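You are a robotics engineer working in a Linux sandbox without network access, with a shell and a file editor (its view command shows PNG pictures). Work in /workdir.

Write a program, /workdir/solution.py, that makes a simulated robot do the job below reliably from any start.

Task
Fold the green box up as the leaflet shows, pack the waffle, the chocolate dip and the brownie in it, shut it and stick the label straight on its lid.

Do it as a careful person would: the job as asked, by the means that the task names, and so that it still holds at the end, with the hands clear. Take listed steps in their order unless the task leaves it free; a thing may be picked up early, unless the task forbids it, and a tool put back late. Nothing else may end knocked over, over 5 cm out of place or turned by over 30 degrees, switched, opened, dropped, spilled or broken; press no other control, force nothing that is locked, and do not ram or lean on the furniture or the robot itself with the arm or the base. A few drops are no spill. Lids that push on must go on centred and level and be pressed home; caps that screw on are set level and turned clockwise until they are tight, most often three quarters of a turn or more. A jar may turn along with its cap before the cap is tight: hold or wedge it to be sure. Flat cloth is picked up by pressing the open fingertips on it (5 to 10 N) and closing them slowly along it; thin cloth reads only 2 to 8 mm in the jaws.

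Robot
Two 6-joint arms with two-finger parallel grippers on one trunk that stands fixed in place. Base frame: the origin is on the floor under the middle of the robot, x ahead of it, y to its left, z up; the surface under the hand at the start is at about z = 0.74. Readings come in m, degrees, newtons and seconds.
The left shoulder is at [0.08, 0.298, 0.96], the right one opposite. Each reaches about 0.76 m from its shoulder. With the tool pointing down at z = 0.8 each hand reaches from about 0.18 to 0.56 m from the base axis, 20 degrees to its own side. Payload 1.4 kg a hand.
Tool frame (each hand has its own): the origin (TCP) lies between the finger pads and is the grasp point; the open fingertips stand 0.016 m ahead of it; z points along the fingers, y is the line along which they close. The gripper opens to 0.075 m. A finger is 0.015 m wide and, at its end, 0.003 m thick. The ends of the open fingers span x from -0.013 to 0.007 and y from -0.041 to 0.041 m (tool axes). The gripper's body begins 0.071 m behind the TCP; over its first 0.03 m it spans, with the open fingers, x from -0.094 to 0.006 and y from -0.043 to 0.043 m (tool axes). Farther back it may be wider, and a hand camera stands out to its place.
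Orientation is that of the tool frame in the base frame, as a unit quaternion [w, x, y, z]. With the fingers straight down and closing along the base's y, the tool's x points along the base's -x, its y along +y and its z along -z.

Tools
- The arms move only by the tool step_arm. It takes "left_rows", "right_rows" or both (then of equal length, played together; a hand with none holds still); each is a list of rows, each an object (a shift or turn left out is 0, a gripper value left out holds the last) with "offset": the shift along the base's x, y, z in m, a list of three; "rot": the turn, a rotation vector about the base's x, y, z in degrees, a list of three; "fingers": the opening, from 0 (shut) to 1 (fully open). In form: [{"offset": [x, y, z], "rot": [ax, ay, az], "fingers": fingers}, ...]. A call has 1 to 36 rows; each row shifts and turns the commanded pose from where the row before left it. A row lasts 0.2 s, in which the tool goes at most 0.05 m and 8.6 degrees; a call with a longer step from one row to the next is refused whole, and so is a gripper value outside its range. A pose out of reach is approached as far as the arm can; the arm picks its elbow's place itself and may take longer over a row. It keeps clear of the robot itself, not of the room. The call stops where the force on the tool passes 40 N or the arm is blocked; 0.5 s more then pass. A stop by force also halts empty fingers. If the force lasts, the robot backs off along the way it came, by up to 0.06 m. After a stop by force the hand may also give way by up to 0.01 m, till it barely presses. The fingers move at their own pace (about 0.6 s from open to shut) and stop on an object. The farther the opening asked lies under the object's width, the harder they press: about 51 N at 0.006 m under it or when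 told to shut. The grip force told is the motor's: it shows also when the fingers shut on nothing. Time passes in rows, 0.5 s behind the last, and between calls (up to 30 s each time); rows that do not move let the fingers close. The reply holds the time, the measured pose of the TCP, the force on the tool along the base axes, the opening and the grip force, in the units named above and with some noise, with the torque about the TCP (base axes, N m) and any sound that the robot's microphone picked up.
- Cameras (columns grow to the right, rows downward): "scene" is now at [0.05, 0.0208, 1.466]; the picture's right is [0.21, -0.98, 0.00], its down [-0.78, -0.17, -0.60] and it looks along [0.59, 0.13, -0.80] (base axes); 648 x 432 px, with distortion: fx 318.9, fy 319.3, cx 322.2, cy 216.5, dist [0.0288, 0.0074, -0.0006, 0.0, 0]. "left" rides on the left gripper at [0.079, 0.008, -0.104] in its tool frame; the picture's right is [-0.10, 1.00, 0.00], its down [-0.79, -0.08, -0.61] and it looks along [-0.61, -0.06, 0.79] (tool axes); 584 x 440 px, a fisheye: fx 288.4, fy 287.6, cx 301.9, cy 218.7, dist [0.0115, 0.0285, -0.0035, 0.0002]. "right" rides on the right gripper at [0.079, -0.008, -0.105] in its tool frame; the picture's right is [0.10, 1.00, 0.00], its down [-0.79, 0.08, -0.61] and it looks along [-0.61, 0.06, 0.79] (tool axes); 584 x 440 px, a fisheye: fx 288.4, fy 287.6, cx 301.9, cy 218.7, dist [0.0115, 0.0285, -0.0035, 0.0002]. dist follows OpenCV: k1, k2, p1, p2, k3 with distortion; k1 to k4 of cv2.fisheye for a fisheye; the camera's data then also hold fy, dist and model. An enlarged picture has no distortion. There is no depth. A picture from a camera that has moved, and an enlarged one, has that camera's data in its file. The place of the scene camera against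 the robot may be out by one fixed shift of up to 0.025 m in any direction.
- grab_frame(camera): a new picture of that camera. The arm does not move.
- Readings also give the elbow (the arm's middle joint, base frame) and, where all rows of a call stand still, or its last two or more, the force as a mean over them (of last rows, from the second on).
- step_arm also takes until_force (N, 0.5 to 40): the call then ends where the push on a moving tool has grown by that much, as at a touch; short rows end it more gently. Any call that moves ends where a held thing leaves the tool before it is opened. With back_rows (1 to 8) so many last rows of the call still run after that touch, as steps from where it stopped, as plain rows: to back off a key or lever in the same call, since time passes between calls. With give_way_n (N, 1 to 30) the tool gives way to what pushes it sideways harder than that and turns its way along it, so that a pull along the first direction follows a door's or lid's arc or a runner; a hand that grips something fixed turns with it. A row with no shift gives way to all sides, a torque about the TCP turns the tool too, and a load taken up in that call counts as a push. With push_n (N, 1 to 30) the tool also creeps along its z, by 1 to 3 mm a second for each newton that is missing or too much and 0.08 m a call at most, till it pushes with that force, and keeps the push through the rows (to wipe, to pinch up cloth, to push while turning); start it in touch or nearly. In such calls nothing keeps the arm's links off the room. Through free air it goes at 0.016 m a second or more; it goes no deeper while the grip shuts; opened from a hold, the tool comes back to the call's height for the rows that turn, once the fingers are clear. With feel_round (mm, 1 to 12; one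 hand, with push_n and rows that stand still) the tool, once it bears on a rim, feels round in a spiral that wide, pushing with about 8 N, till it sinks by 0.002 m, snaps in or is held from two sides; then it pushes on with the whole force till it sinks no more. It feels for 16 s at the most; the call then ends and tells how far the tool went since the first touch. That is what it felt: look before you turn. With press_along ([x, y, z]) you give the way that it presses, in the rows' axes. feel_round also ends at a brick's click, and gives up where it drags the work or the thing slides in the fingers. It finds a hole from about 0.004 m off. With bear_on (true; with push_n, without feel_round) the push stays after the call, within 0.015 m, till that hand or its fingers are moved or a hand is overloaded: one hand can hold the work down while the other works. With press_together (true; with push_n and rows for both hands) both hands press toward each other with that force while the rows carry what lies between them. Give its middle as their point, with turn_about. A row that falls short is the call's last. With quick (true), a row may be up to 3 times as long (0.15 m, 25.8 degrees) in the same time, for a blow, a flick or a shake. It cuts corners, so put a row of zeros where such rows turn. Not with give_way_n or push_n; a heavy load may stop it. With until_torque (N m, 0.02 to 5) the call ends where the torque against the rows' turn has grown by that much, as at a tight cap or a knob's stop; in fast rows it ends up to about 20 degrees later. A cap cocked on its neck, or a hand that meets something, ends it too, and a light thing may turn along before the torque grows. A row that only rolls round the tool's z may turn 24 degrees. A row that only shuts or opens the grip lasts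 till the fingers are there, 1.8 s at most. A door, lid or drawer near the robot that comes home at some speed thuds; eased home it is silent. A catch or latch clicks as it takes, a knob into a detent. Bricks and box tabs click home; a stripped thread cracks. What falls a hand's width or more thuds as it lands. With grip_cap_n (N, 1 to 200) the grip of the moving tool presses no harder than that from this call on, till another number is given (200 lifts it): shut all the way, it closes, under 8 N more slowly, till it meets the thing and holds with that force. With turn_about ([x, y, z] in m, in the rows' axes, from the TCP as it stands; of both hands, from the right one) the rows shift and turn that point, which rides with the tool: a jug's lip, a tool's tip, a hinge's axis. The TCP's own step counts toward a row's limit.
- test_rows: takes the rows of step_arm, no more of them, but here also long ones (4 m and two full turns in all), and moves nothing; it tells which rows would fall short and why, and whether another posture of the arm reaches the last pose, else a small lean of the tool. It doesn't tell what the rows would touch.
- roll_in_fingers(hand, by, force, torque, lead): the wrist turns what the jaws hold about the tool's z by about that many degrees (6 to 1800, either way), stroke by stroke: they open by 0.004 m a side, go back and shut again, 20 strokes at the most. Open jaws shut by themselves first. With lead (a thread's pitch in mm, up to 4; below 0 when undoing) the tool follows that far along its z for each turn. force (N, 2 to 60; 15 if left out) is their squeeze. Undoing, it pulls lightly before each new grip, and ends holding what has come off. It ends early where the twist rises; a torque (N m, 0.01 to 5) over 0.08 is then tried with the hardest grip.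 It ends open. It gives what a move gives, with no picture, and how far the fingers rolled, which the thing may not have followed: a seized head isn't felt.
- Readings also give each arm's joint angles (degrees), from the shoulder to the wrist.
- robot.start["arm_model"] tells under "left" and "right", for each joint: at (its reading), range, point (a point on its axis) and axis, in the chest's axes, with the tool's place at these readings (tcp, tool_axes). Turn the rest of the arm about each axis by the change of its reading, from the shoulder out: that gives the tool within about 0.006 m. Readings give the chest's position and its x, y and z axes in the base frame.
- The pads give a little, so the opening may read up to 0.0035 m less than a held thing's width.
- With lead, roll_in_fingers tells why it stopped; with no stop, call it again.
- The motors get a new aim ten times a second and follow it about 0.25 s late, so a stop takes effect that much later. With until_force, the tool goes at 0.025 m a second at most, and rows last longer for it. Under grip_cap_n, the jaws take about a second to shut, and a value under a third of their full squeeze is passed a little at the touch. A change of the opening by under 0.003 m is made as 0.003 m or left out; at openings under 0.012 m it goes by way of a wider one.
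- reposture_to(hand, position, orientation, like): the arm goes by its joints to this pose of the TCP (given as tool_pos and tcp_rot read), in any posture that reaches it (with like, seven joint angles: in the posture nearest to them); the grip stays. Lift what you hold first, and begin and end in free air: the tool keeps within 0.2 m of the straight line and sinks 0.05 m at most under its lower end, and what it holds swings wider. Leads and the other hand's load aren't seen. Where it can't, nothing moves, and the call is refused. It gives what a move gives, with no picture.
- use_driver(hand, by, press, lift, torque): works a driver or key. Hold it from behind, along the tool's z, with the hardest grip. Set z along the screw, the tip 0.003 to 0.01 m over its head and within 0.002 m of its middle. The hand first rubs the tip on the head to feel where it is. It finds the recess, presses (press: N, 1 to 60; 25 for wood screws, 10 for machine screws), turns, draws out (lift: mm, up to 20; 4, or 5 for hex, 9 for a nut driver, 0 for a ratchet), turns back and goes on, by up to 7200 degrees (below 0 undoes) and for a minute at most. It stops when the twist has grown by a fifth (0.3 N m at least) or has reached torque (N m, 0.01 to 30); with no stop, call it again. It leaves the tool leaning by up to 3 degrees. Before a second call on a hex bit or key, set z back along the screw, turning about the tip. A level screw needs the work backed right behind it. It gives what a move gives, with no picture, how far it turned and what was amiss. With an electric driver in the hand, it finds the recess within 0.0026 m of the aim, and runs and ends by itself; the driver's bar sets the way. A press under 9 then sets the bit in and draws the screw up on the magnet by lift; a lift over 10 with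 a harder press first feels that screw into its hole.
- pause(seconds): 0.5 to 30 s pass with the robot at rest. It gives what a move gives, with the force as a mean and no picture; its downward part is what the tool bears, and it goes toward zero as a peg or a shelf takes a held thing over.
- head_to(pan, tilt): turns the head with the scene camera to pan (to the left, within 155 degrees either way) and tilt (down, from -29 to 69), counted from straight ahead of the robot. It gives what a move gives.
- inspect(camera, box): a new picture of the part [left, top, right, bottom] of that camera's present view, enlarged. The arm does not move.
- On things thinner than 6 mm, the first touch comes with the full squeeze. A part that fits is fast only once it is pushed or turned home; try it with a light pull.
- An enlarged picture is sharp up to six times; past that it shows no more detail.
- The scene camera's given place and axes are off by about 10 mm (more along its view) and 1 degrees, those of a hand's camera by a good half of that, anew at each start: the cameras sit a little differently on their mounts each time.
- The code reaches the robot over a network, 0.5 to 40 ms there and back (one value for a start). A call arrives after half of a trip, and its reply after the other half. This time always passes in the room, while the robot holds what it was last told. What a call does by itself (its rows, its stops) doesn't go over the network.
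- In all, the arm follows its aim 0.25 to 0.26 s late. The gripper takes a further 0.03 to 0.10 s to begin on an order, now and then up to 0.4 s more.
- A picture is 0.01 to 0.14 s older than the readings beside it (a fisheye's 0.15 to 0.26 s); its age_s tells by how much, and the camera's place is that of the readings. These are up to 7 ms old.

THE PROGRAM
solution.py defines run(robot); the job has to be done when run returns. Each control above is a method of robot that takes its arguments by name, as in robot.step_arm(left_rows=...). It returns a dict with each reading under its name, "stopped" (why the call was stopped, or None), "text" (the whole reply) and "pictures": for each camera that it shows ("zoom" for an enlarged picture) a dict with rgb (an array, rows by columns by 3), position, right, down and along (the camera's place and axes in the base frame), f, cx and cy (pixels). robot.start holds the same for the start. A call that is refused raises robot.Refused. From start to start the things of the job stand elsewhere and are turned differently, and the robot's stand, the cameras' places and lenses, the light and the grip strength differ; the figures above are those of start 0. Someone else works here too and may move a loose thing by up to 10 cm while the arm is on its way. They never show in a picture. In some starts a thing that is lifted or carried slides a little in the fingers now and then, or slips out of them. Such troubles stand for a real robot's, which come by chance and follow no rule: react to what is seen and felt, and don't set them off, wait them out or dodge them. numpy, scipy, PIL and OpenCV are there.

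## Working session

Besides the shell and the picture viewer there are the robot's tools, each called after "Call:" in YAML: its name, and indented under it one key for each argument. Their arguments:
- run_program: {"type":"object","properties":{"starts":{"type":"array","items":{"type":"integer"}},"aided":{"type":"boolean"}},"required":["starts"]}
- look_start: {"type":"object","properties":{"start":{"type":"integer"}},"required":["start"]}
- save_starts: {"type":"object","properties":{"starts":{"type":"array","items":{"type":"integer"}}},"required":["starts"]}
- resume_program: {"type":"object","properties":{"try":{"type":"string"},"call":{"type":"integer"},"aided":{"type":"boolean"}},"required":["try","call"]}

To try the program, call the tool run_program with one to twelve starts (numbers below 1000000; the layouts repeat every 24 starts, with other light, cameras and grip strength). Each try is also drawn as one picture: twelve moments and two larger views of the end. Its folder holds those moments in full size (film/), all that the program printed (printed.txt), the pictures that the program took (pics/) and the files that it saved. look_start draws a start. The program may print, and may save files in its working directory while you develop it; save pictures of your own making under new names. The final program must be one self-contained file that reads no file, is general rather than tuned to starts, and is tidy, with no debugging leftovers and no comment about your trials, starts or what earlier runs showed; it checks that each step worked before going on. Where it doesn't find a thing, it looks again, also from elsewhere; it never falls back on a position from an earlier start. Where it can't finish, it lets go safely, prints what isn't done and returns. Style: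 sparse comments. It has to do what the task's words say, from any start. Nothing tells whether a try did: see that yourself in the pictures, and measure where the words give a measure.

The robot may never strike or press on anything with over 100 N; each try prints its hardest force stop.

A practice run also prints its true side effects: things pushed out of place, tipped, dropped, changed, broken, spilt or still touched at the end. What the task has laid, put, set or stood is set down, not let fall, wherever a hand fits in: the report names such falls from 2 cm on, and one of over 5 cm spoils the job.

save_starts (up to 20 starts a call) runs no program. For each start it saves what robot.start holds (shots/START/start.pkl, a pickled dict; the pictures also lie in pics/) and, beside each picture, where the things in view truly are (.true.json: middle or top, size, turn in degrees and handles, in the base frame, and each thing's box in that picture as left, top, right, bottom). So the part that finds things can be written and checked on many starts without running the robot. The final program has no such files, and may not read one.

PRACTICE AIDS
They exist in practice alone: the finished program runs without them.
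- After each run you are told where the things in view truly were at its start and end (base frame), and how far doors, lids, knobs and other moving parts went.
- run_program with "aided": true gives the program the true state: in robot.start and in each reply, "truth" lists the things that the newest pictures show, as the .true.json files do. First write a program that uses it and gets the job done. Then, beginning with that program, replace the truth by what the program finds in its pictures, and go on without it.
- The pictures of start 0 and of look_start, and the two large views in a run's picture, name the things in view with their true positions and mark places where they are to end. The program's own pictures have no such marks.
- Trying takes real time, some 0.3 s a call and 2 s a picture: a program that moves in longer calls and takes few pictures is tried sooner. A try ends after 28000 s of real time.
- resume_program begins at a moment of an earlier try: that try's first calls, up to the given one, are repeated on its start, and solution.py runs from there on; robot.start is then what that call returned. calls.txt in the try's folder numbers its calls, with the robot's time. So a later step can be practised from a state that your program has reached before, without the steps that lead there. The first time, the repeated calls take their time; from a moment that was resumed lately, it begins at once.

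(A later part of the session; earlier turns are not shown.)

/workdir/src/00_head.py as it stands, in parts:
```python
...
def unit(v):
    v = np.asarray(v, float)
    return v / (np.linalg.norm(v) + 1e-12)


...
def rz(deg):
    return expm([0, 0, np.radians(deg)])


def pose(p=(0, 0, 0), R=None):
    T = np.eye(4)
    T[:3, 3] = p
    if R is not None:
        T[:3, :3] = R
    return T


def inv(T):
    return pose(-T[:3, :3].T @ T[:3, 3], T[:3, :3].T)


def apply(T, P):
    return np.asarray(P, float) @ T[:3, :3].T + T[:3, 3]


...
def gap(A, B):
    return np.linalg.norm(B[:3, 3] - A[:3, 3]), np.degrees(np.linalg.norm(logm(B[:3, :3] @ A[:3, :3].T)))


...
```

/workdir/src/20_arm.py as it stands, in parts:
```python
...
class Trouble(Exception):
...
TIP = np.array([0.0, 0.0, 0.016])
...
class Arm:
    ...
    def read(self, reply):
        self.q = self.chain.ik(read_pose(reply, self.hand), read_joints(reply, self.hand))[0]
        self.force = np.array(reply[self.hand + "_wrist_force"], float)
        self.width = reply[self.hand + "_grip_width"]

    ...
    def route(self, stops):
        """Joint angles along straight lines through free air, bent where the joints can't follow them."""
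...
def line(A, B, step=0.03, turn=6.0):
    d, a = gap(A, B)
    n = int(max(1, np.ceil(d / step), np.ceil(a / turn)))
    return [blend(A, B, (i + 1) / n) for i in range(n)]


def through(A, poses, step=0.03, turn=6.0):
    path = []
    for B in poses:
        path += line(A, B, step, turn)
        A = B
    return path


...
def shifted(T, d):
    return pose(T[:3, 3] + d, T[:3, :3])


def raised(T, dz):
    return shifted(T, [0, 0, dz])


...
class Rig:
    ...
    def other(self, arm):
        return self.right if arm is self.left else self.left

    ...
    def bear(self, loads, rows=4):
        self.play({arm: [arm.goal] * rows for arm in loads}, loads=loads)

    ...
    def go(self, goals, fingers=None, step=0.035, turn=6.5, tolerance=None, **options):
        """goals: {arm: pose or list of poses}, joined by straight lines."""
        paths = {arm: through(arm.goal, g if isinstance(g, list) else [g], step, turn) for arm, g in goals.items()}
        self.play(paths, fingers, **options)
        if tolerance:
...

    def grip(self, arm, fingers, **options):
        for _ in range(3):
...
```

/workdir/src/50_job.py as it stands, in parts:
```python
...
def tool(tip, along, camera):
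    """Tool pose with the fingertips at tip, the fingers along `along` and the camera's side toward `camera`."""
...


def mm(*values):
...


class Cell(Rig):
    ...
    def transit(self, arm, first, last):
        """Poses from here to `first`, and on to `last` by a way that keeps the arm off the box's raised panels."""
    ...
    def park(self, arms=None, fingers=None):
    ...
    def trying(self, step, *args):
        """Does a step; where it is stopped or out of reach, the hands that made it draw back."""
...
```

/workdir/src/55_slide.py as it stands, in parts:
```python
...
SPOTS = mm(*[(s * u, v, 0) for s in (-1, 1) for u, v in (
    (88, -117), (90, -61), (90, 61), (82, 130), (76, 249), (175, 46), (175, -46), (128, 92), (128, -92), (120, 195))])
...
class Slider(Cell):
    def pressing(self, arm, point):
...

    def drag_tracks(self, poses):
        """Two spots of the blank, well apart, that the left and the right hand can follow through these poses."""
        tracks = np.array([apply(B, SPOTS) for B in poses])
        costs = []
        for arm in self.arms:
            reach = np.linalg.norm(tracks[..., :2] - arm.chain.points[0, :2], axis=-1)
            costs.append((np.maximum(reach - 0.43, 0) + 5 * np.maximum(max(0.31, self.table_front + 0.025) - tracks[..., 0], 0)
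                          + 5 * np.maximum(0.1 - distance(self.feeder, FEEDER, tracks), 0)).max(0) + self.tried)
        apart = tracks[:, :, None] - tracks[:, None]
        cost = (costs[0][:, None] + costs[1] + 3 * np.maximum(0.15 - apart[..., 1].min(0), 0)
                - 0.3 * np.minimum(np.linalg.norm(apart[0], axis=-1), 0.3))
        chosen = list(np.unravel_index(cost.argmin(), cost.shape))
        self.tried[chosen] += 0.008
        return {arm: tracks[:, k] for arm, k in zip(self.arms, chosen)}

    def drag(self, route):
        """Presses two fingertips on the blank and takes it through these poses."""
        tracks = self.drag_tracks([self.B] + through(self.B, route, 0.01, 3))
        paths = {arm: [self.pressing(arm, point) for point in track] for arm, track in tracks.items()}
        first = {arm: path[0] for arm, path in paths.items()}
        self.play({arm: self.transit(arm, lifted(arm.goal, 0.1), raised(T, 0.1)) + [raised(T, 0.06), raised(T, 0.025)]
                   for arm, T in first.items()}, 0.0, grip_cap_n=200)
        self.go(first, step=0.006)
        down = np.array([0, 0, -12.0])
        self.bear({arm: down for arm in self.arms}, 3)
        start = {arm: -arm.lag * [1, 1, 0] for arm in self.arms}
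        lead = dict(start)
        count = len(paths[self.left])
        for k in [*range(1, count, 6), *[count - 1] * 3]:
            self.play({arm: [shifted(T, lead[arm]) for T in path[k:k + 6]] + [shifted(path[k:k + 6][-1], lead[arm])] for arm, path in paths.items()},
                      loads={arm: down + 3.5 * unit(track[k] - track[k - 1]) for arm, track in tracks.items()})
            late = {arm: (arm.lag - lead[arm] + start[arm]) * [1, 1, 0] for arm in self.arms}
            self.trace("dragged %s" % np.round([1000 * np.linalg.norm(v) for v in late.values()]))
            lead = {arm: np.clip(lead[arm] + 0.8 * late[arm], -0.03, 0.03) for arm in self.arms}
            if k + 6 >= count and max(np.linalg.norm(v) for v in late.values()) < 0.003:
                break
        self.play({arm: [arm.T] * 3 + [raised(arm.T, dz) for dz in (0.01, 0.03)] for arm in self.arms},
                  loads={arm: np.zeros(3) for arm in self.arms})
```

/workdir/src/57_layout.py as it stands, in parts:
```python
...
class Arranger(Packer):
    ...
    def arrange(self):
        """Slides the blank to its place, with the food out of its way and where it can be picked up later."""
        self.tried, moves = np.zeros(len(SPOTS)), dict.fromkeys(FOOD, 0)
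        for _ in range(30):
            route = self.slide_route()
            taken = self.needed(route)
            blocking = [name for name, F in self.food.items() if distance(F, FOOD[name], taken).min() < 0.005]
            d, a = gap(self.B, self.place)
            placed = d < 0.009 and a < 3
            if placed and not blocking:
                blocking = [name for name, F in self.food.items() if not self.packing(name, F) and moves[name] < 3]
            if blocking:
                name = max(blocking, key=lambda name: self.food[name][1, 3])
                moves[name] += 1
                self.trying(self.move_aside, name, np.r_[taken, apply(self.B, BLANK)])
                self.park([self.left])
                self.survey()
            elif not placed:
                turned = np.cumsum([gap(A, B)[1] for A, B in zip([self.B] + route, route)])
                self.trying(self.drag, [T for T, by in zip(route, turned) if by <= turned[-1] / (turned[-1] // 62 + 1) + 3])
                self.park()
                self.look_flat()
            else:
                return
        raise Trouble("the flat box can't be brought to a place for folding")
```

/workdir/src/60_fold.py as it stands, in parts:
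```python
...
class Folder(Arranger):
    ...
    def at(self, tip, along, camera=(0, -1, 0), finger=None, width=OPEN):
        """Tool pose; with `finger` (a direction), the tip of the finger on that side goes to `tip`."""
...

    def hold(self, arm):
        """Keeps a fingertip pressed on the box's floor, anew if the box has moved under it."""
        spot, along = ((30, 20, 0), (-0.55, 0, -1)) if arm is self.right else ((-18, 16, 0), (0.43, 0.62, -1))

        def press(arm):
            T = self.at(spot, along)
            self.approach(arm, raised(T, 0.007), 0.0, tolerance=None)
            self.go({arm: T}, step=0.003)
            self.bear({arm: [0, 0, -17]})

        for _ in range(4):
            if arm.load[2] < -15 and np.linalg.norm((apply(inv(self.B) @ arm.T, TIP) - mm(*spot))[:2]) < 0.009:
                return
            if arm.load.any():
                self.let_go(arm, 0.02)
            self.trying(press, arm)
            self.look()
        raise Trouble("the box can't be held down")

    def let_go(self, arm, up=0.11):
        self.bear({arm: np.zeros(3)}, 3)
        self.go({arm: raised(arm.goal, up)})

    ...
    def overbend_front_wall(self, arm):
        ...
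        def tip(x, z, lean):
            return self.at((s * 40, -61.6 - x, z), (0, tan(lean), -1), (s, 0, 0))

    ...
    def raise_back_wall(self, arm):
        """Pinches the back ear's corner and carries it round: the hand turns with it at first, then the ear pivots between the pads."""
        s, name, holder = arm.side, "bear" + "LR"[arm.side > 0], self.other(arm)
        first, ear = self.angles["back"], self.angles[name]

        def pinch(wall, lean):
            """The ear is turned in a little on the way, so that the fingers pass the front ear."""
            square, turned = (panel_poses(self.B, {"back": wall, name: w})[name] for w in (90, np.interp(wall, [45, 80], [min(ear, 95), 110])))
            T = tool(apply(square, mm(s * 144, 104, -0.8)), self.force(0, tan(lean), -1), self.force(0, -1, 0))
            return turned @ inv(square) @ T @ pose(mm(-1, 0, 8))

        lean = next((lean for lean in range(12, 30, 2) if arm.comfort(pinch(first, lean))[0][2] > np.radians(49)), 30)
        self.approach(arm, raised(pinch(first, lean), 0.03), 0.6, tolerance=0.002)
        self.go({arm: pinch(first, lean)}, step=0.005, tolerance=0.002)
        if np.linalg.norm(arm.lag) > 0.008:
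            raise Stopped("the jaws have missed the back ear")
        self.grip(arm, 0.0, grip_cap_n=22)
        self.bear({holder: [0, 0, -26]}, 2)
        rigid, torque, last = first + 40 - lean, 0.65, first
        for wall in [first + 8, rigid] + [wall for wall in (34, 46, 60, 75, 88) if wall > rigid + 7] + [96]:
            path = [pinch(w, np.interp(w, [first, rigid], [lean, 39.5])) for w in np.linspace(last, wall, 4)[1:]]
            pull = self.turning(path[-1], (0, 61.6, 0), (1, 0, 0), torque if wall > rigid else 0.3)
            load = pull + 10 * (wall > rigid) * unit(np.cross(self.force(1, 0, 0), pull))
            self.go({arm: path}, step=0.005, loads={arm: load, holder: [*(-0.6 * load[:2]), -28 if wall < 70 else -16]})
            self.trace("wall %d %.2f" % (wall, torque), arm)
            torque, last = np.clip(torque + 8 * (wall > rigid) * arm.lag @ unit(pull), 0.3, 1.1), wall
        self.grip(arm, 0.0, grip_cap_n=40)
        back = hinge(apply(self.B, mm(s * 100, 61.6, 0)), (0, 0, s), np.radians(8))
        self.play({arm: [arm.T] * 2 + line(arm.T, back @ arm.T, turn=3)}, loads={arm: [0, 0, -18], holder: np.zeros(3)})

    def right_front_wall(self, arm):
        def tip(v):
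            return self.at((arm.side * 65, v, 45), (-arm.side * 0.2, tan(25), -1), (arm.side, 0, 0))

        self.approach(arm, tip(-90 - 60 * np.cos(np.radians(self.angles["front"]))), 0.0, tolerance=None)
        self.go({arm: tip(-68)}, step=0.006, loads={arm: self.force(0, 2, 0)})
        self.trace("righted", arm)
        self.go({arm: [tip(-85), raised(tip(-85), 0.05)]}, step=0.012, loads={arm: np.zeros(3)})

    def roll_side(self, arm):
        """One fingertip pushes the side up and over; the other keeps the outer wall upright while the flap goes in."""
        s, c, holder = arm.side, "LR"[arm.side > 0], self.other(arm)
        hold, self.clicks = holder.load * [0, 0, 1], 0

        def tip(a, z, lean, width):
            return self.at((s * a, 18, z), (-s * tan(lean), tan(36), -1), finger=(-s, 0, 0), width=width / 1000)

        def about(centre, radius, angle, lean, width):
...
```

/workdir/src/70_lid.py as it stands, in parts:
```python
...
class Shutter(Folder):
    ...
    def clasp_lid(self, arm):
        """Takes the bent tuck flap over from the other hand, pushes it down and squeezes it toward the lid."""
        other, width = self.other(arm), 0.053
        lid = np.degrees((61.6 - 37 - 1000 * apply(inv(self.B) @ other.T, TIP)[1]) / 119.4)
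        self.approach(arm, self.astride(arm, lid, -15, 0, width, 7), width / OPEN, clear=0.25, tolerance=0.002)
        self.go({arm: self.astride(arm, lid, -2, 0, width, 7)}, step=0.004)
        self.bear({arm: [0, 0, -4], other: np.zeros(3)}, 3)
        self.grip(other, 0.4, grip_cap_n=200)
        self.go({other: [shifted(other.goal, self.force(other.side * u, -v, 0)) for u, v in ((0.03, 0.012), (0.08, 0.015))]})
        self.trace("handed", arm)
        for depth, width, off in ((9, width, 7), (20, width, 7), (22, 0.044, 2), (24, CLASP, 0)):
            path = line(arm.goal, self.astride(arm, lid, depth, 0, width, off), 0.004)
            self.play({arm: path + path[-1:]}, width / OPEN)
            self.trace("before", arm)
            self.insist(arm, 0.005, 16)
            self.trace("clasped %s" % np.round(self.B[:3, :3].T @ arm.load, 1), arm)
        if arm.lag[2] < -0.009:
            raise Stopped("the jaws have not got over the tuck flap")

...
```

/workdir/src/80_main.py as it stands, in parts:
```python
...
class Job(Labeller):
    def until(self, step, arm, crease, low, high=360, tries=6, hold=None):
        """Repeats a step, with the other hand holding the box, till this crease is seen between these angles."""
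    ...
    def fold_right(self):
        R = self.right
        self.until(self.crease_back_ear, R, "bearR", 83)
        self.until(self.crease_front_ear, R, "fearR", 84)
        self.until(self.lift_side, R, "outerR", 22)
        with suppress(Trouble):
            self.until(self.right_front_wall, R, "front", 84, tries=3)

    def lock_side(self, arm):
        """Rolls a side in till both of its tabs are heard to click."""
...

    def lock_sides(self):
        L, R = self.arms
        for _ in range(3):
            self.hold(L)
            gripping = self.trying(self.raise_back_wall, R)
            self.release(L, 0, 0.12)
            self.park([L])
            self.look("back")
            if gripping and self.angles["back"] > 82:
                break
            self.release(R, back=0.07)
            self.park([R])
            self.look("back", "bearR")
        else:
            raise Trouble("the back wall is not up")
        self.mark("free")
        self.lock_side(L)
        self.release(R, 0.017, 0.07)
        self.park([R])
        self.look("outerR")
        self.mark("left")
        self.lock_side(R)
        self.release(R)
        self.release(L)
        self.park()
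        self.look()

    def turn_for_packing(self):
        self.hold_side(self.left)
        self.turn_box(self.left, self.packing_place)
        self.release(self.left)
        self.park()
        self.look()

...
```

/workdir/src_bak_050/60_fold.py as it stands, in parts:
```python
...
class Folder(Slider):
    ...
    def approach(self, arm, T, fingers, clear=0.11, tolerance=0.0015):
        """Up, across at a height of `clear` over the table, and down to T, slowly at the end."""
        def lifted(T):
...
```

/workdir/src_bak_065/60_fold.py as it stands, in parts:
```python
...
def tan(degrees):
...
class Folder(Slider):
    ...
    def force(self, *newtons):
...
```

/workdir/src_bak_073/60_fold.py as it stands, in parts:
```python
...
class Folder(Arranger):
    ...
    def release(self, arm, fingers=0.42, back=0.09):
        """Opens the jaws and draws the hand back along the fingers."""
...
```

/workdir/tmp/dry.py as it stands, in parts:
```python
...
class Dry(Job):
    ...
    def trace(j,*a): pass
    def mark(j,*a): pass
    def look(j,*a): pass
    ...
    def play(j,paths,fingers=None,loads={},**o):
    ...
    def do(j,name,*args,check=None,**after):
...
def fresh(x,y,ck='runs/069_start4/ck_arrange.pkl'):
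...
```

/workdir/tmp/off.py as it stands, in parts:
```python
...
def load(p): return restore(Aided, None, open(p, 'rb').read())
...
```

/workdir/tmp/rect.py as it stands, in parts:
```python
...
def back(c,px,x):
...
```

```bash
cd /workdir; for s in 19 13; do echo "== $s"; sed -n '/== shut_lid/,/== stick_label/p' runs/079_start$s/log.txt | grep -v "CKPT\|route" | python3 -c "
import sys,re
for l in sys.stdin:
    m=re.search(r'([lr]) tip (\[[^]]*\]) err (\[[^]]*\]) F (\[[^]]*\]) w(\d+)',l)
    g=lambda k:(re.search(r' %s=(-?\d+)'%(k),l) or [0,'-'])[1]
    if not m: print(l[:50].strip(),'lid',g('lid'),'tuck',g('tuck')); continue
    f=lambda s:','.join('%.0f'%float(x) for x in s.strip('[]').split())
    b=re.search(r'box (\[[^]]*\]) (-?\d+) tilt (\d+)',l)
    print(l.split(' box')[0].split('  ')[0][:40],b and b[1][1:13]+b[2]+' t'+b[3],'lid',g('lid'),'tuck',g('tuck'),'w',g('wL'),g('wR'),'|',f(m[2]),'e',f(m[3]),'F',f(m[4]),m[5])
" | grep -v before; done; sed -n '/== pack_food/,/== fold_wings/p' runs/079_start6/log.txt | grep -v route | cut -c1-200 | head -24
```

```text
== 19
[541] == shut_lid lid - tuck -
[548] pinched 0.438, 0.024-92 t0 lid -1 tuck 1 w 88 88 | -50,63,226 e -0,-2,2 F 1,-3,-0 2
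[550] swung 0.438, 0.024-92 t0 lid - tuck 85 w 88 88 | -53,23,192 e -3,-4,-1 F -4,0,6 2
[560] handed 0.44, 0.022,-91 t0 lid 3 tuck 89 w 88 88 | 21,35,188 e 1,-8,-1 F -0,-1,4 53
[567] clasped [-1.7 -1.2 -9.5] 0.44, 0.022,-91 t1 lid - tuck 96 w 88 88 | 19,45,186 e -1,2,8 F 2,2,14 53
[574] clasped [ -3.3 0.441, 0.023-91 t5 lid - tuck 103 w 88 88 | 17,54,183 e -3,12,16 F 5,1,18 53
[581] clasped [ -3.3 0.44, 0.023,-91 t3 lid - tuck 102 w 88 88 | 16,53,184 e -4,11,19 F 3,-2,16 44
[588] clasped [ -2.8 0.44, 0.024,-91 t1 lid - tuck 100 w 88 88 | 16,52,184 e -4,7,21 F 5,-2,20 35
[588] trying the jaws have not got over the tuck f lid - tuck -
[597] look lid tuck [439.  22.] -91 F=90? B=90? li lid 2 tuck 62
[606] look [439.  23.] -91 F=90 B=90 lid=2 tuck=62 lid 2 tuck 62
[610] pinched 0.441, 0.025-91 t0 lid - tuck 63 w 88 88 | -50,27,201 e -0,-0,-4 F -2,-3,0 2
[612] swung 0.441, 0.025-91 t0 lid 2 tuck 84 w 88 88 | -52,20,191 e -2,-3,-1 F -1,1,5 2
[624] handed 0.441, 0.024-91 t0 lid 4 tuck 93 w 88 88 | 23,35,184 e 3,-5,-5 F -1,-1,3 53
[629] clasped [-1. 0.444, 0.025-90 t0 lid 3 tuck 106 w 88 88 | 21,41,176 e 1,0,-2 F 1,-1,0 53
[630] clasped [-1. 0.444, 0.026-90 t0 lid 5 tuck 116 w 88 88 | 21,40,164 e 1,-1,-2 F -0,1,4 53
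[631] clasped [-1. 0.445, 0.026-90 t0 lid 2 tuck 122 w 88 88 | 19,41,162 e -1,0,-3 F -1,3,3 44
[632] clasped [-1. 0.445, 0.026-90 t0 lid 4 tuck 127 w 88 88 | 19,43,162 e -1,-1,-1 F 3,-5,0 34
[634] lid 15 0.445, 0.026-90 t0 lid 16 tuck 130 w 88 88 | 20,20,152 e -0,-3,-5 F -2,3,6 35
[635] lid 30 0.445, 0.026-90 t0 lid 36 tuck 128 w 88 88 | 21,-7,134 e 1,-8,-10 F -1,1,4 35
[636] lid 45 0.444, 0.025-90 t0 lid 50 tuck 128 w 88 88 | 23,-24,114 e 3,-8,-11 F 1,0,4 34
[637] lid 64 0.447, 0.026-90 t0 lid 69 tuck 128 w - 89 | 24,-33,86 e 4,-3,-11 F 0,0,3 35
[638] roll 69 0.447, 0.029-90 t0 lid 72 tuck 105 w - 89 | 20,-43,86 e -0,-2,-5 F -1,0,-1 38
[639] roll 72 0.446, 0.028-90 t0 lid 72 tuck 102 w 89 89 | 18,-48,87 e -2,2,-2 F -1,0,-0 45
[640] roll 77 0.44, 0.025,-91 t0 lid 81 tuck 97 w - 89 | 22,-58,81 e 2,-1,-9 F 1,-1,2 51
[641] roll 88 0.436, 0.023-93 t0 lid 91 tuck 88 w - 89 | 23,-59,68 e 3,-4,-6 F 2,-3,6 40
[645] look lid tuck [434.  21.] -93 F=89? B=91? li lid 91 tuck 88
[651] pressed 0.436, 0.023-93 t0 lid 91 tuck 88 w - 89 | 34,-38,64 e 4,-1,-4 F -2,1,13 0
[655] look lid [434.  21.] -93 F=89? B=91? lid=91? lid 91 tuck 88
[655] == stick_label lid - tuck -
== 13
[671] == shut_lid lid - tuck -
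[677] pinched 0.438, 0.02,-92 t0 lid 1 tuck - w 87 90 | -50,64,224 e -0,-1,-1 F 1,-3,-0 2
[679] swung 0.438, 0.02,-92 t0 lid -3 tuck 87 w 87 90 | -52,24,193 e -2,-4,-0 F -2,-1,6 2
[683] TEXT ['right hand out of reach, approached a lid - tuck -
[692] handed 0.439, 0.02,-92 t0 lid 2 tuck 90 w 87 90 | 23,37,189 e 3,-7,-0 F -0,-2,4 53
[696] clasped [-1.2 0.442, 0.021-91 t0 lid 1 tuck 107 w 87 90 | 21,45,176 e 1,1,-3 F 1,-2,1 53
[697] clasped [-1.2 0.445, 0.022-91 t0 lid 2 tuck 113 w 87 90 | 20,47,170 e -0,3,2 F -3,4,4 53
[699] clasped [-1.3 0.445, 0.022-91 t0 lid 3 tuck 118 w 87 90 | 20,46,168 e -0,3,2 F -1,2,4 44
[702] clasped [-1.2 0.445, 0.022-91 t0 lid 3 tuck 127 w 87 90 | 18,49,165 e -2,2,1 F 1,-5,3 35
[704] lid 15 0.438, 0.018-92 t0 lid 16 tuck 138 w 87 90 | 26,19,145 e 6,-4,-12 F -2,3,4 34
[705] lid 30 0.437, 0.017-92 t0 lid 32 tuck 138 w 87 90 | 27,-2,129 e 7,-4,-15 F -1,3,3 34
[706] lid 45 0.434, 0.017-92 t0 lid 46 tuck 138 w - 90 | 28,-19,112 e 8,-3,-14 F 0,-1,5 34
[707] lid 64 0.434, 0.017-92 t0 lid 65 tuck 139 w - 90 | 27,-29,85 e 7,1,-12 F 0,1,2 34
[708] roll 69 0.431, 0.023-92 t0 lid 67 tuck 125 w - 90 | 21,-39,86 e 1,2,-5 F -0,0,-1 39
[709] roll 72 0.431, 0.023-92 t0 lid 71 tuck 104 w - 90 | 21,-46,84 e 1,3,-6 F -1,1,0 45
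[710] roll 77 0.43, 0.023,-92 t0 lid 77 tuck 101 w - 90 | 22,-48,83 e 2,9,-7 F 1,-1,2 48
[711] roll 88 0.426, 0.021-93 t0 lid 83 tuck 96 w - 90 | 22,-51,77 e 2,4,3 F 3,-5,11 41
[715] look lid tuck [425.  25.] -93 F=90? B=91? li lid 75 tuck 102
[722] pressed 0.428, 0.023-93 t0 lid 83 tuck 96 w - 90 | 30,-36,78 e -0,1,10 F 2,0,18 0
[726] look lid [425.  25.] -93 F=90? B=91? lid=77? lid 77 tuck 100
[729] pressed 0.428, 0.023-93 t0 lid 91 tuck 88 w - 90 | 30,-36,64 e -0,1,-4 F -1,0,13 0
[733] look lid [425.  25.] -93 F=89? B=91? lid=91? lid 91 tuck 89
[733] == stick_label lid - tuck -
[385] == pack_food
[386] survey w[487, 477, 749],83,t0 c[340, 428, 748],-86,t0 b[276, 526, 748],-27,t0 l[310, -199, 815],-95,t0
[397] gripped waffle w[484, 477, 749],83,t0 c[340, 428, 748],-86,t0 b[276, 526, 748],-27,t0 l[310, -199, 815],-95,t0 l tip [-396.2  194.9    2.1] err [-1.7 -2.2 -0.8] F [-0.  1.  5.] w55
[407] set down w[501, 53, 759],-65,t18 c[340, 428, 748],-86,t0 b[276, 526, 748],-27,t0 l[310, -199, 815],-95,t0 l tip [-10.3  24.3  12.9] err [-1.3  0.   0. ] F [-3. -2.  2.] w48
[410] pushed w[504, 54, 752],-65,t0 c[340, 428, 748],-86,t0 b[276, 526, 748],-27,t0 l[310, -199, 815],-95,t0 l tip [-14.9  21.6   9. ] err [-5.9 -0.7 -7.9] F [ 2.  2. -2.] w50
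[414] survey w[504, 54, 752],-65,t0 c[340, 428, 748],-86,t0 b[276, 526, 748],-27,t0 l[310, -199, 815],-95,t0
[415] survey w[504, 54, 752],-65,t0 c[340, 428, 748],-86,t0 b[276, 526, 748],-27,t0 l[310, -199, 815],-95,t0
[429] gripped chocolate dip w[504, 54, 752],-65,t0 c[340, 428, 748],-86,t0 b[276, 526, 748],-27,t0 l[310, -199, 815],-95,t0 l tip [-418.2   38.2    2.4] err [-4.5 -5.9 -1.1] F [-1. -6. 11.] w58
[431] trying the food has slipped out
[439] survey w[504, 54, 752],-65,t0 c[342, 425, 748],-89,t0 b[276, 526, 748],-27,t0 l[310, -199, 815],-95,t0
[453] gripped chocolate dip w[504, 54, 752],-65,t0 c[342, 426, 749],-89,t0 b[276, 526, 748],-27,t0 l[310, -199, 815],-95,t0 l tip [-414.1   42.     2.4] err [-3.9 -2.6 -1.1] F [-1. -6.  7.] w52
[468] set down w[508, 57, 752],-62,t0 c[488, -6, 761],-86,t33 b[276, 526, 748],-27,t0 l[310, -199, 815],-95,t0 l tip [ 40.9 -20.8   6.4] err [-2.3  1.  -1.3] F [4. 2. 0.] w52
[472] survey w[508, 57, 752],-62,t0 c[487, -5, 760],-84,t28 b[276, 526, 748],-27,t0 l[310, -199, 815],-95,t0
[473] survey w[508, 57, 752],-62,t0 c[487, -5, 760],-84,t28 b[276, 526, 748],-27,t0 l[310, -199, 815],-95,t0
[487] gripped brownie w[508, 57, 752],-62,t0 c[487, -5, 760],-84,t28 b[276, 526, 748],-27,t0 l[310, -199, 815],-95,t0 l tip [-529.8   22.     4.8] err [ 0.4 -7.8  1.3] F [ 1. -2. 22.] w73
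[490] survey w[508, 57, 752],-62,t0 c[487, -5, 760],-84,t28 b[276, 526, 748],-27,t0 l[310, -199, 815],-95,t0
[503] gripped brownie w[508, 57, 752],-62,t0 c[487, -5, 760],-84,t28 b[276, 526, 748],-27,t0 l[310, -199, 815],-95,t0 l tip [-529.5   23.2    5. ] err [ 0.7 -6.7  1.5] F [ 2. -6. 17.] w73
[506] survey w[508, 57, 752],-62,t0 c[487, -5, 760],-84,t28 b[276, 526, 748],-27,t0 l[310, -199, 815],-95,t0
[519] gripped brownie w[508, 57, 752],-62,t0 c[487, -5, 760],-84,t28 b[275, 527, 748],-28,t0 l[310, -199, 815],-95,t0 l tip [-531.6   24.8    4.7] err [-1.4 -5.1  1.2] F [ 1. -2. 19.] w64
[530] set down w[509, 57, 751],-63,t1 c[486, -5, 760],-84,t26 b[455, 62, 761],-64,t26 l[310, -199, 815],-95,t0 l tip [-35.  -23.7   5.9] err [ 1.  -0.9  0.8] F [ 1. -0.  3.] w57
[534] survey w[508, 57, 752],-63,t0 c[485, -4, 760],-84,t27 b[454, 62, 761],-64,t28 l[310, -199, 815],-95,t0
[534] CKPT pack_food call 534
[534] == fold_wings
```

```bash
cd /workdir; cp -r src src_bak_079
python3 - <<'E'
import re
def sub(f,a,b,n=1):
    s=open(f).read(); assert s.count(a)>=1,(f,a); open(f,'w').write(s.replace(a,b) if n==0 else s.replace(a,b,n))
f='src/60_fold.py'
s=open(f).read()
a=s.index('    def hold(self, arm):'); b=s.index('    def let_go')
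s=s[:a]+'''    def hold(self, arm, spot=None, along=None):
        """Keeps a fingertip pressed on the box's floor, anew if the box has moved under it."""
        if spot is None:
            spot, along = ((30, 20, 0), (-0.55, 0, -1)) if arm is self.right else ((-22, 14, 0), (0.45, 0.6, -1))

        def press(arm):
            T = self.at(spot, along)
            self.approach(arm, raised(T, 0.012), 0.0, tolerance=0.003)
            self.go({arm: T}, step=0.004)
            self.bear({arm: [0, 0, -17]})
            self.bear({arm: [0, 0, -17 + np.clip(arm.force[2] - 24, 0, 4)]}, 1)

        for _ in range(4):
            if arm.load[2] < -12 and np.linalg.norm((apply(inv(self.B) @ arm.T, TIP) - mm(*spot))[:2]) < 0.012:
                return
            if arm.load.any():
                self.let_go(arm, 0.03)
            self.put_back()
            self.trying(press, arm)
            self.look()
        raise Trouble("the box can't be held down")

    def put_back(self):
        """Slides the half-folded box back to its place with two fingertips on its floor."""
        for _ in range(3):
            d, a = gap(self.B, self.place)
            if d < 0.018 and a < 9:
                return
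            self.park()
            self.trying(self.drag, {arm: [B @ tool(mm(arm.side * 58, 14, 0), (-arm.side * 0.3, 0.6, -1), (0, -1, 0))
                                          for B in [self.B] + line(self.B, self.place, 0.01, 3)] for arm in self.arms})
            self.park()
            self.look()

'''+s[b:]
open(f,'w').write(s)
sub(f,"return self.at((s * 40, -61.6 - x, z), (0, tan(lean), -1), (s, 0, 0))","return self.at((s * 42, -61.6 - x, z), (-s * 0.2, tan(lean), -1), (s, 0, 0))")
sub(f,"for lean in range(12, 30, 2) if","for lean in range(4, 30, 2) if")
sub(f,"self.bear({holder: [0, 0, -26]}, 2)","hold = min(24, -holder.load[2] + 6)\n        self.bear({holder: [0, 0, -hold]}, 2)")
sub(f,"holder: [*(-0.6 * load[:2]), -28 if wall < 70 else -16]})","holder: [*(-0.5 * load[:2]), -hold if wall < 70 else -15]})")
sub(f,"loads={arm: [0, 0, -18], holder: np.zeros(3)})","loads={arm: [0, 0, -13], holder: np.zeros(3)})")
s=open(f).read()
a=s.index('    def right_front_wall'); b=s.index('    def roll_side')
s=s[:a]+'''    def right_front_wall(self, arm):
        """Pushes the front wall nearly upright, from outside or inside; any farther in, it would catch the side flaps."""
        way = np.sign(88 - self.angles["front"])

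        def tip(wall):
            return self.at((arm.side * 62, -62.4 - 5.5 * way - 47 * tan(90 - wall), 47), (-arm.side * 0.2, tan(11 + 14 * way), -1), (arm.side, 0, 0))

        clear = shifted(tip(self.angles["front"]), self.force(0, -0.016 * way, 0))
        self.approach(arm, clear, 0.0, tolerance=0.003)
        self.go({arm: tip(86.5 + 1.5 * way * self.attempt)}, step=0.004, tolerance=0.001)
        self.trace("righted", arm)
        self.go({arm: [clear, raised(clear, 0.05)]}, step=0.012)

'''+s[b:]
open(f,'w').write(s)

f='src/55_slide.py'
s=open(f).read()
a=s.index('        return {arm: tracks[:, k]')
s=s[:a]+'''        return {arm: [self.pressing(arm, point) for point in tracks[:, k]] for arm, k in zip(self.arms, chosen)}

    def drag(self, paths):
        """Presses two fingertips on the card and takes them along these paths."""
        first = {arm: path[0] for arm, path in paths.items()}
        self.play({arm: self.transit(arm, lifted(arm.goal, 0.1), raised(T, 0.1)) + [raised(T, 0.06), raised(T, 0.025)]
                   for arm, T in first.items()}, 0.0, grip_cap_n=200)
        self.go(first, step=0.006)
        down = np.array([0, 0, -12.0])
        self.bear({arm: down for arm in self.arms}, 3)
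        start = {arm: -arm.lag * [1, 1, 0] for arm in self.arms}
        lead = dict(start)
        count = len(paths[self.left])
        for k in [*range(1, count, 6), *[count - 1] * 3]:
            self.play({arm: [shifted(T, lead[arm]) for T in path[k:k + 6]] + [shifted(path[k:k + 6][-1], lead[arm])] for arm, path in paths.items()},
                      loads={arm: down + 3.5 * unit(apply(path[k], TIP) - apply(path[k - 1], TIP)) for arm, path in paths.items()})
'''+s[s.index('            late = {arm: (arm.lag'):]
s=s.replace('def drag_tracks(self, poses):\n        """Two spots of the blank, well apart, that the left and the right hand can follow through these poses."""\n        tracks = np.array([apply(B, SPOTS) for B in poses])',
 'def drag_paths(self, route):\n        """The hands\' paths for two spots of the blank, well apart, that they can follow along this route."""\n        tracks = np.array([apply(B, SPOTS) for B in [self.B] + through(self.B, route, 0.01, 3)])')
open(f,'w').write(s)
sub('src/57_layout.py',"self.trying(self.drag, [T for T, by in zip(route, turned) if by <= turned[-1] / (turned[-1] // 62 + 1) + 3])",
 "stage = [T for T, by in zip(route, turned) if by <= turned[-1] / (turned[-1] // 62 + 1) + 3]\n                self.trying(self.drag, self.drag_paths(stage))")

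f='src/80_main.py'
sub(f,'self.until(self.right_front_wall, R, "front", 84, tries=3)','self.until(self.right_front_wall, R, "front", 84.5, 90.5, tries=4)')
s=open(f).read()
a=s.index('    def lock_sides'); b=s.index('    def turn_for_packing')
s=s[:a]+'''    def lock_sides(self):
        L, R = self.arms
        self.let_go(L)
        self.park([L])
        for _ in range(4):
            self.hold(R, (-8, 3, 0), (-0.7, 0.6, -1))
            gripping = self.trying(self.raise_back_wall, L)
            self.release(R, 0, 0.12)
            self.park([R])
            self.look("back")
            if gripping and self.angles["back"] > 83:
                break
            self.release(L, back=0.07)
            self.park([L])
            self.look("back", "bearL")
        else:
            raise Trouble("the back wall is not up")
        self.mark("free")
        self.lock_side(R)
        self.release(L, 0.017, 0.07)
        self.park([L])
        self.look("outerL")
        self.mark("right")
        self.lock_side(L)
        self.release(L)
        self.release(R)
        self.park()
        self.look()

'''+s[b:]
open(f,'w').write(s)

f='src/70_lid.py'
sub(f,"other, width = self.other(arm), 0.053","other, width = self.other(arm), 0.059")
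sub(f,"-15, 0, width, 7)","-15, 0, width, 13)")
sub(f,"-2, 0, width, 7)}","-2, 0, width, 13)}")
sub(f,"((9, width, 7), (20, width, 7),","((9, width, 13), (19, 0.053, 7),")
E
cat > tmp/t22.py <<'E'
exec(open('/workdir/tmp/dry.py').read())
for x,y in ((.422,.05),(.44,.06),(.422,.125)):
    print(x,y)
    j=fresh(x,y); j.place=j.B; L,R=j.arms; j.angles.update(bearL=92,front=17,fearL=10)
    j.do('hold',R); j.do('overbend_front_wall',L,front=90); j.do('park',[L]); j.do('let_go',R); j.do('park',[R])
    j.angles.update(bearL=92,bearR=96,fearL=91,fearR=91,front=76,outerL=33,outerR=33,topL=28,topR=28); j.warn=8
    j.do('hold',L,check=('x',)); j.do('right_front_wall',R,front=92,check=('front',)); j.do('park',[R]); j.do('right_front_wall',R,front=88,check=('front',)); j.do('park',[R]); j.do('let_go',L); j.do('park',[L],check=('x',))
    j.B=pose([x+.045,y,j.B[2,3]],rz(-96)); j.trying=lambda f,*a:f(*a); j.look=lambda *a:setattr(j,'B',j.place); j.do('put_back')
    j.do('hold',R,(-8, 3, 0), (-0.7, 0.6, -1),check=('x',))
    j.do('raise_back_wall',L,back=90,check=('bearL',)); j.go({R: R.goal @ pose([0, 0, -0.12])}); j.do('park',[R],check=('x',)); j.hwarn=4; 
    j.grip=lambda a,f,**k: (Dry.grip(j,a,f,**k),setattr(a,'width',max(a.width,.012)))
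    j.do('roll_side',R)
    j.do('release',L,.017,.07); j.do('park',[L],check=('x',)); j.do('roll_side',L); j.do('release',L); j.do('park',[L])
E
python3 tmp/t22.py 2>&1 | cut -c1-170
```

```text
0.422 0.05
  hold                 rows  32 lim (8, 'r', 4, np.float64(0.0)) body 73 arms 99 hull (61, 'r', 0, 'back')  
  overbend_front_wall  rows  83 lim (8, 'l', 4, np.float64(0.0)) body 1 arms 20 hull (75, 'l', 5, 'front')  
  park                 rows  19 lim (8, 'l', 4, np.float64(0.0)) body 60 arms 86 hull (99,)  
  let_go               rows   7 lim (36, 'r', 4, np.float64(0.0)) body 99 arms 99 hull (23, 'r', 8, 'front')  
  park                 rows  16 lim (8, 'r', 4, np.float64(0.0)) body 78 arms 99 hull (99,)  
  hold                 rows  30 lim (8, 'l', 4, np.float64(0.0)) body 63 arms 99 hull (1, 'l', 5, 'fearL')  l:body/fearL l:f+/table l:f-/table
  right_front_wall     rows  41 lim (8, 'r', 4, np.float64(0.0)) body 32 arms 54 hull (62, 'r', 8, 'innerR')  
  park                 rows  20 lim (8, 'r', 4, np.float64(0.0)) body 33 arms 60 hull (99,)  
  right_front_wall     rows  37 lim (8, 'r', 4, np.float64(0.0)) body 66 arms 18 hull (40, 'r', 8, 'innerR')  
  park                 rows  19 lim (8, 'r', 4, np.float64(0.0)) body 68 arms 37 hull (99,)  
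  let_go               rows   7 lim (52, 'l', 3, np.float64(0.0)) body 99 arms 99 hull (2, 'l', 5, 'fearL')  
  park                 rows  13 lim (8, 'l', 4, np.float64(0.0)) body 62 arms 99 hull (99,)  
  put_back             rows  57 lim (8, 'l', 4, np.float64(0.0)) body 59 arms 32 hull (-1, 'l', 5, 'front')  
  hold                 rows  32 lim (8, 'r', 4, np.float64(0.0)) body 55 arms 99 hull (9, 'r', 4, 'front')  r:f+/table r:f-/table
  raise_back_wall      rows  69 lim (8, 'l', 4, np.float64(0.0)) body 92 arms 25 hull (9, 'r', 4, 'front')  r:f+/table r:f-/table
  park                 rows  15 lim (8, 'r', 4, np.float64(0.0)) body 45 arms 43 hull (72, 'r', 1, 'tuck')  
     gap 6 row 60 9 10 [array([89., 18., 20.])] (np.int64(12), np.int64(12))
     gap 6 row 70 0 2 [array([89., 18., 20.]), array([-88.,  26.,  38.])] (np.int64(12), np.int64(12))
     gap 6 row 70 1 2 [array([89., 18., 20.]), array([-88.,  26.,  38.])] (np.int64(12), np.int64(12))
  roll_side            rows 112 lim (8, 'r', 4, np.float64(0.0)) body 70 arms 6 hull (10, 'r', 4, 'innerR')  
  release              rows   8 lim (45, 'l', 3, np.float64(0.0)) body 82 arms 51 hull (18, 'l', 20, 'tuck')  
  park                 rows  12 lim (8, 'l', 4, np.float64(0.0)) body 50 arms 73 hull (66, 'l', 0, 'tuck')  
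  roll_side            rows 110 lim (8, 'l', 4, np.float64(0.0)) body 84 arms 27 hull (5, 'l', 5, 'innerL')  
  release              rows   9 lim (32, 'l', 3, np.float64(0.0)) body 67 arms 70 hull (15, 'l', 9, 'front')  
  park                 rows  12 lim (8, 'l', 4, np.float64(0.0)) body 45 arms 88 hull (92, 'l', 0, 'tuck')  
0.44 0.06
  hold                 rows  32 lim (8, 'r', 4, np.float64(0.0)) body 76 arms 99 hull (61, 'r', 0, 'back')  
  overbend_front_wall  rows  83 lim (8, 'l', 4, np.float64(0.0)) body 18 arms 20 hull (75, 'l', 5, 'front')  
  park                 rows  19 lim (8, 'l', 4, np.float64(0.0)) body 67 arms 86 hull (99,)  
  let_go               rows   7 lim (31, 'r', 4, np.float64(0.0)) body 99 arms 99 hull (23, 'r', 8, 'front')  
  park                 rows  16 lim (8, 'r', 4, np.float64(0.0)) body 80 arms 99 hull (99,)  
  hold                 rows  30 lim (8, 'l', 4, np.float64(0.0)) body 68 arms 99 hull (1, 'l', 5, 'fearL')  l:body/fearL l:f+/table l:f-/table
  right_front_wall     rows  41 lim (8, 'r', 4, np.float64(0.0)) body 37 arms 55 hull (62, 'r', 8, 'innerR')  
  park                 rows  20 lim (8, 'r', 4, np.float64(0.0)) body 39 arms 57 hull (99,)  
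  right_front_wall     rows  37 lim (8, 'r', 4, np.float64(0.0)) body 69 arms 19 hull (40, 'r', 8, 'innerR')  
  park                 rows  19 lim (8, 'r', 4, np.float64(0.0)) body 71 arms 39 hull (99,)  
  let_go               rows   7 lim (56, 'l', 3, np.float64(0.0)) body 99 arms 99 hull (2, 'l', 5, 'fearL')  
  park                 rows  13 lim (8, 'l', 4, np.float64(0.0)) body 68 arms 99 hull (99,)  
  put_back             rows  58 lim (8, 'l', 4, np.float64(0.0)) body 63 arms 32 hull (-1, 'l', 5, 'front')  
  hold                 rows  33 lim (8, 'r', 4, np.float64(0.0)) body 58 arms 99 hull (9, 'r', 4, 'front')  r:f+/table r:f-/table
  raise_back_wall      rows  72 lim (8, 'l', 4, np.float64(0.0)) body 94 arms 24 hull (9, 'r', 4, 'front')  r:f+/table r:f-/table
  park                 rows  16 lim (8, 'r', 4, np.float64(0.0)) body 50 arms 45 hull (72, 'r', 1, 'tuck')  
  roll_side            rows 112 lim (8, 'r', 4, np.float64(0.0)) body 74 arms 8 hull (10, 'r', 4, 'innerR')  
  release              rows   8 lim (47, 'l', 3, np.float64(0.0)) body 99 arms 53 hull (18, 'l', 20, 'tuck')  
  park                 rows  12 lim (8, 'l', 4, np.float64(0.0)) body 56 arms 73 hull (66, 'l', 0, 'tuck')  
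  roll_side            rows 110 lim (8, 'l', 4, np.float64(0.0)) body 89 arms 29 hull (5, 'l', 5, 'innerL')  
  release              rows   9 lim (34, 'l', 3, np.float64(0.0)) body 80 arms 72 hull (15, 'l', 9, 'front')  
  park                 rows  12 lim (8, 'l', 4, np.float64(0.0)) body 53 arms 88 hull (92, 'l', 0, 'tuck')  
0.422 0.125
  hold                 rows  34 lim (8, 'r', 4, np.float64(0.0)) body 69 arms 99 hull (62, 'r', 0, 'back')  
  overbend_front_wall  rows  83 lim (8, 'l', 4, np.float64(0.0)) body -1 arms 19 hull (73, 'l', 5, 'front')  
  park                 rows  19 lim (8, 'l', 4, np.float64(0.0)) body 74 arms 96 hull (99,)  
  let_go               rows   7 lim (29, 'r', 4, np.float64(0.0)) body 99 arms 99 hull (24, 'r', 8, 'front')  
  park                 rows  16 lim (8, 'r', 4, np.float64(0.0)) body 99 arms 99 hull (99,)  
  hold                 rows  28 lim (8, 'l', 4, np.float64(0.0)) body 71 arms 99 hull (-1, 'l', 5, 'fearL')  l:body/fearL l:f+/table l:f-/table
  right_front_wall     rows  41 lim (8, 'r', 4, np.float64(0.0)) body 28 arms 43 hull (63, 'r', 8, 'innerR')  
  park                 rows  20 lim (8, 'r', 4, np.float64(0.0)) body 34 arms 44 hull (99,)  
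  right_front_wall     rows  37 lim (8, 'r', 4, np.float64(0.0)) body 59 arms 24 hull (41, 'r', 8, 'innerR')  
  park                 rows  18 lim (2, 'r', 4, np.float64(0.0)) body 99 arms 45 hull (99,)  
  let_go               rows   7 lim (46, 'l', 3, np.float64(0.0)) body 99 arms 99 hull (1, 'l', 5, 'fearL')  
  park                 rows  12 lim (8, 'l', 4, np.float64(0.0)) body 71 arms 99 hull (99,)  
  put_back             rows  60 lim (8, 'r', 4, np.float64(0.0)) body 56 arms 33 hull (-3, 'l', 5, 'front')  
  hold                 rows  34 lim (8, 'r', 4, np.float64(0.0)) body 52 arms 99 hull (10, 'r', 4, 'front')  r:f+/table r:f-/table
  raise_back_wall      rows  70 lim (8, 'l', 4, np.float64(0.0)) body 98 arms 22 hull (9, 'l', 8, 'front')  r:f+/table r:f-/table
  park                 rows  17 lim (8, 'r', 4, np.float64(0.0)) body 48 arms 50 hull (72, 'r', 1, 'tuck')  
  roll_side            rows 113 lim (8, 'r', 4, np.float64(0.0)) body 62 arms 10 hull (10, 'r', 4, 'innerR')  
  release              rows   8 lim (36, 'l', 3, np.float64(0.0)) body 78 arms 54 hull (15, 'l', 20, 'tuck')  
  park                 rows  10 lim (8, 'l', 4, np.float64(0.0)) body 58 arms 68 hull (65, 'l', 0, 'tuck')  
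  roll_side            rows 109 lim (8, 'l', 4, np.float64(0.0)) body 96 arms 30 hull (4, 'l', 5, 'innerL')  
  release              rows   9 lim (23, 'l', 3, np.float64(0.0)) body 38 arms 73 hull (14, 'l', 9, 'front')  
  park                 rows  10 lim (8, 'l', 4, np.float64(0.0)) body 52 arms 83 hull (93, 'l', 0, 'tuck')  
```

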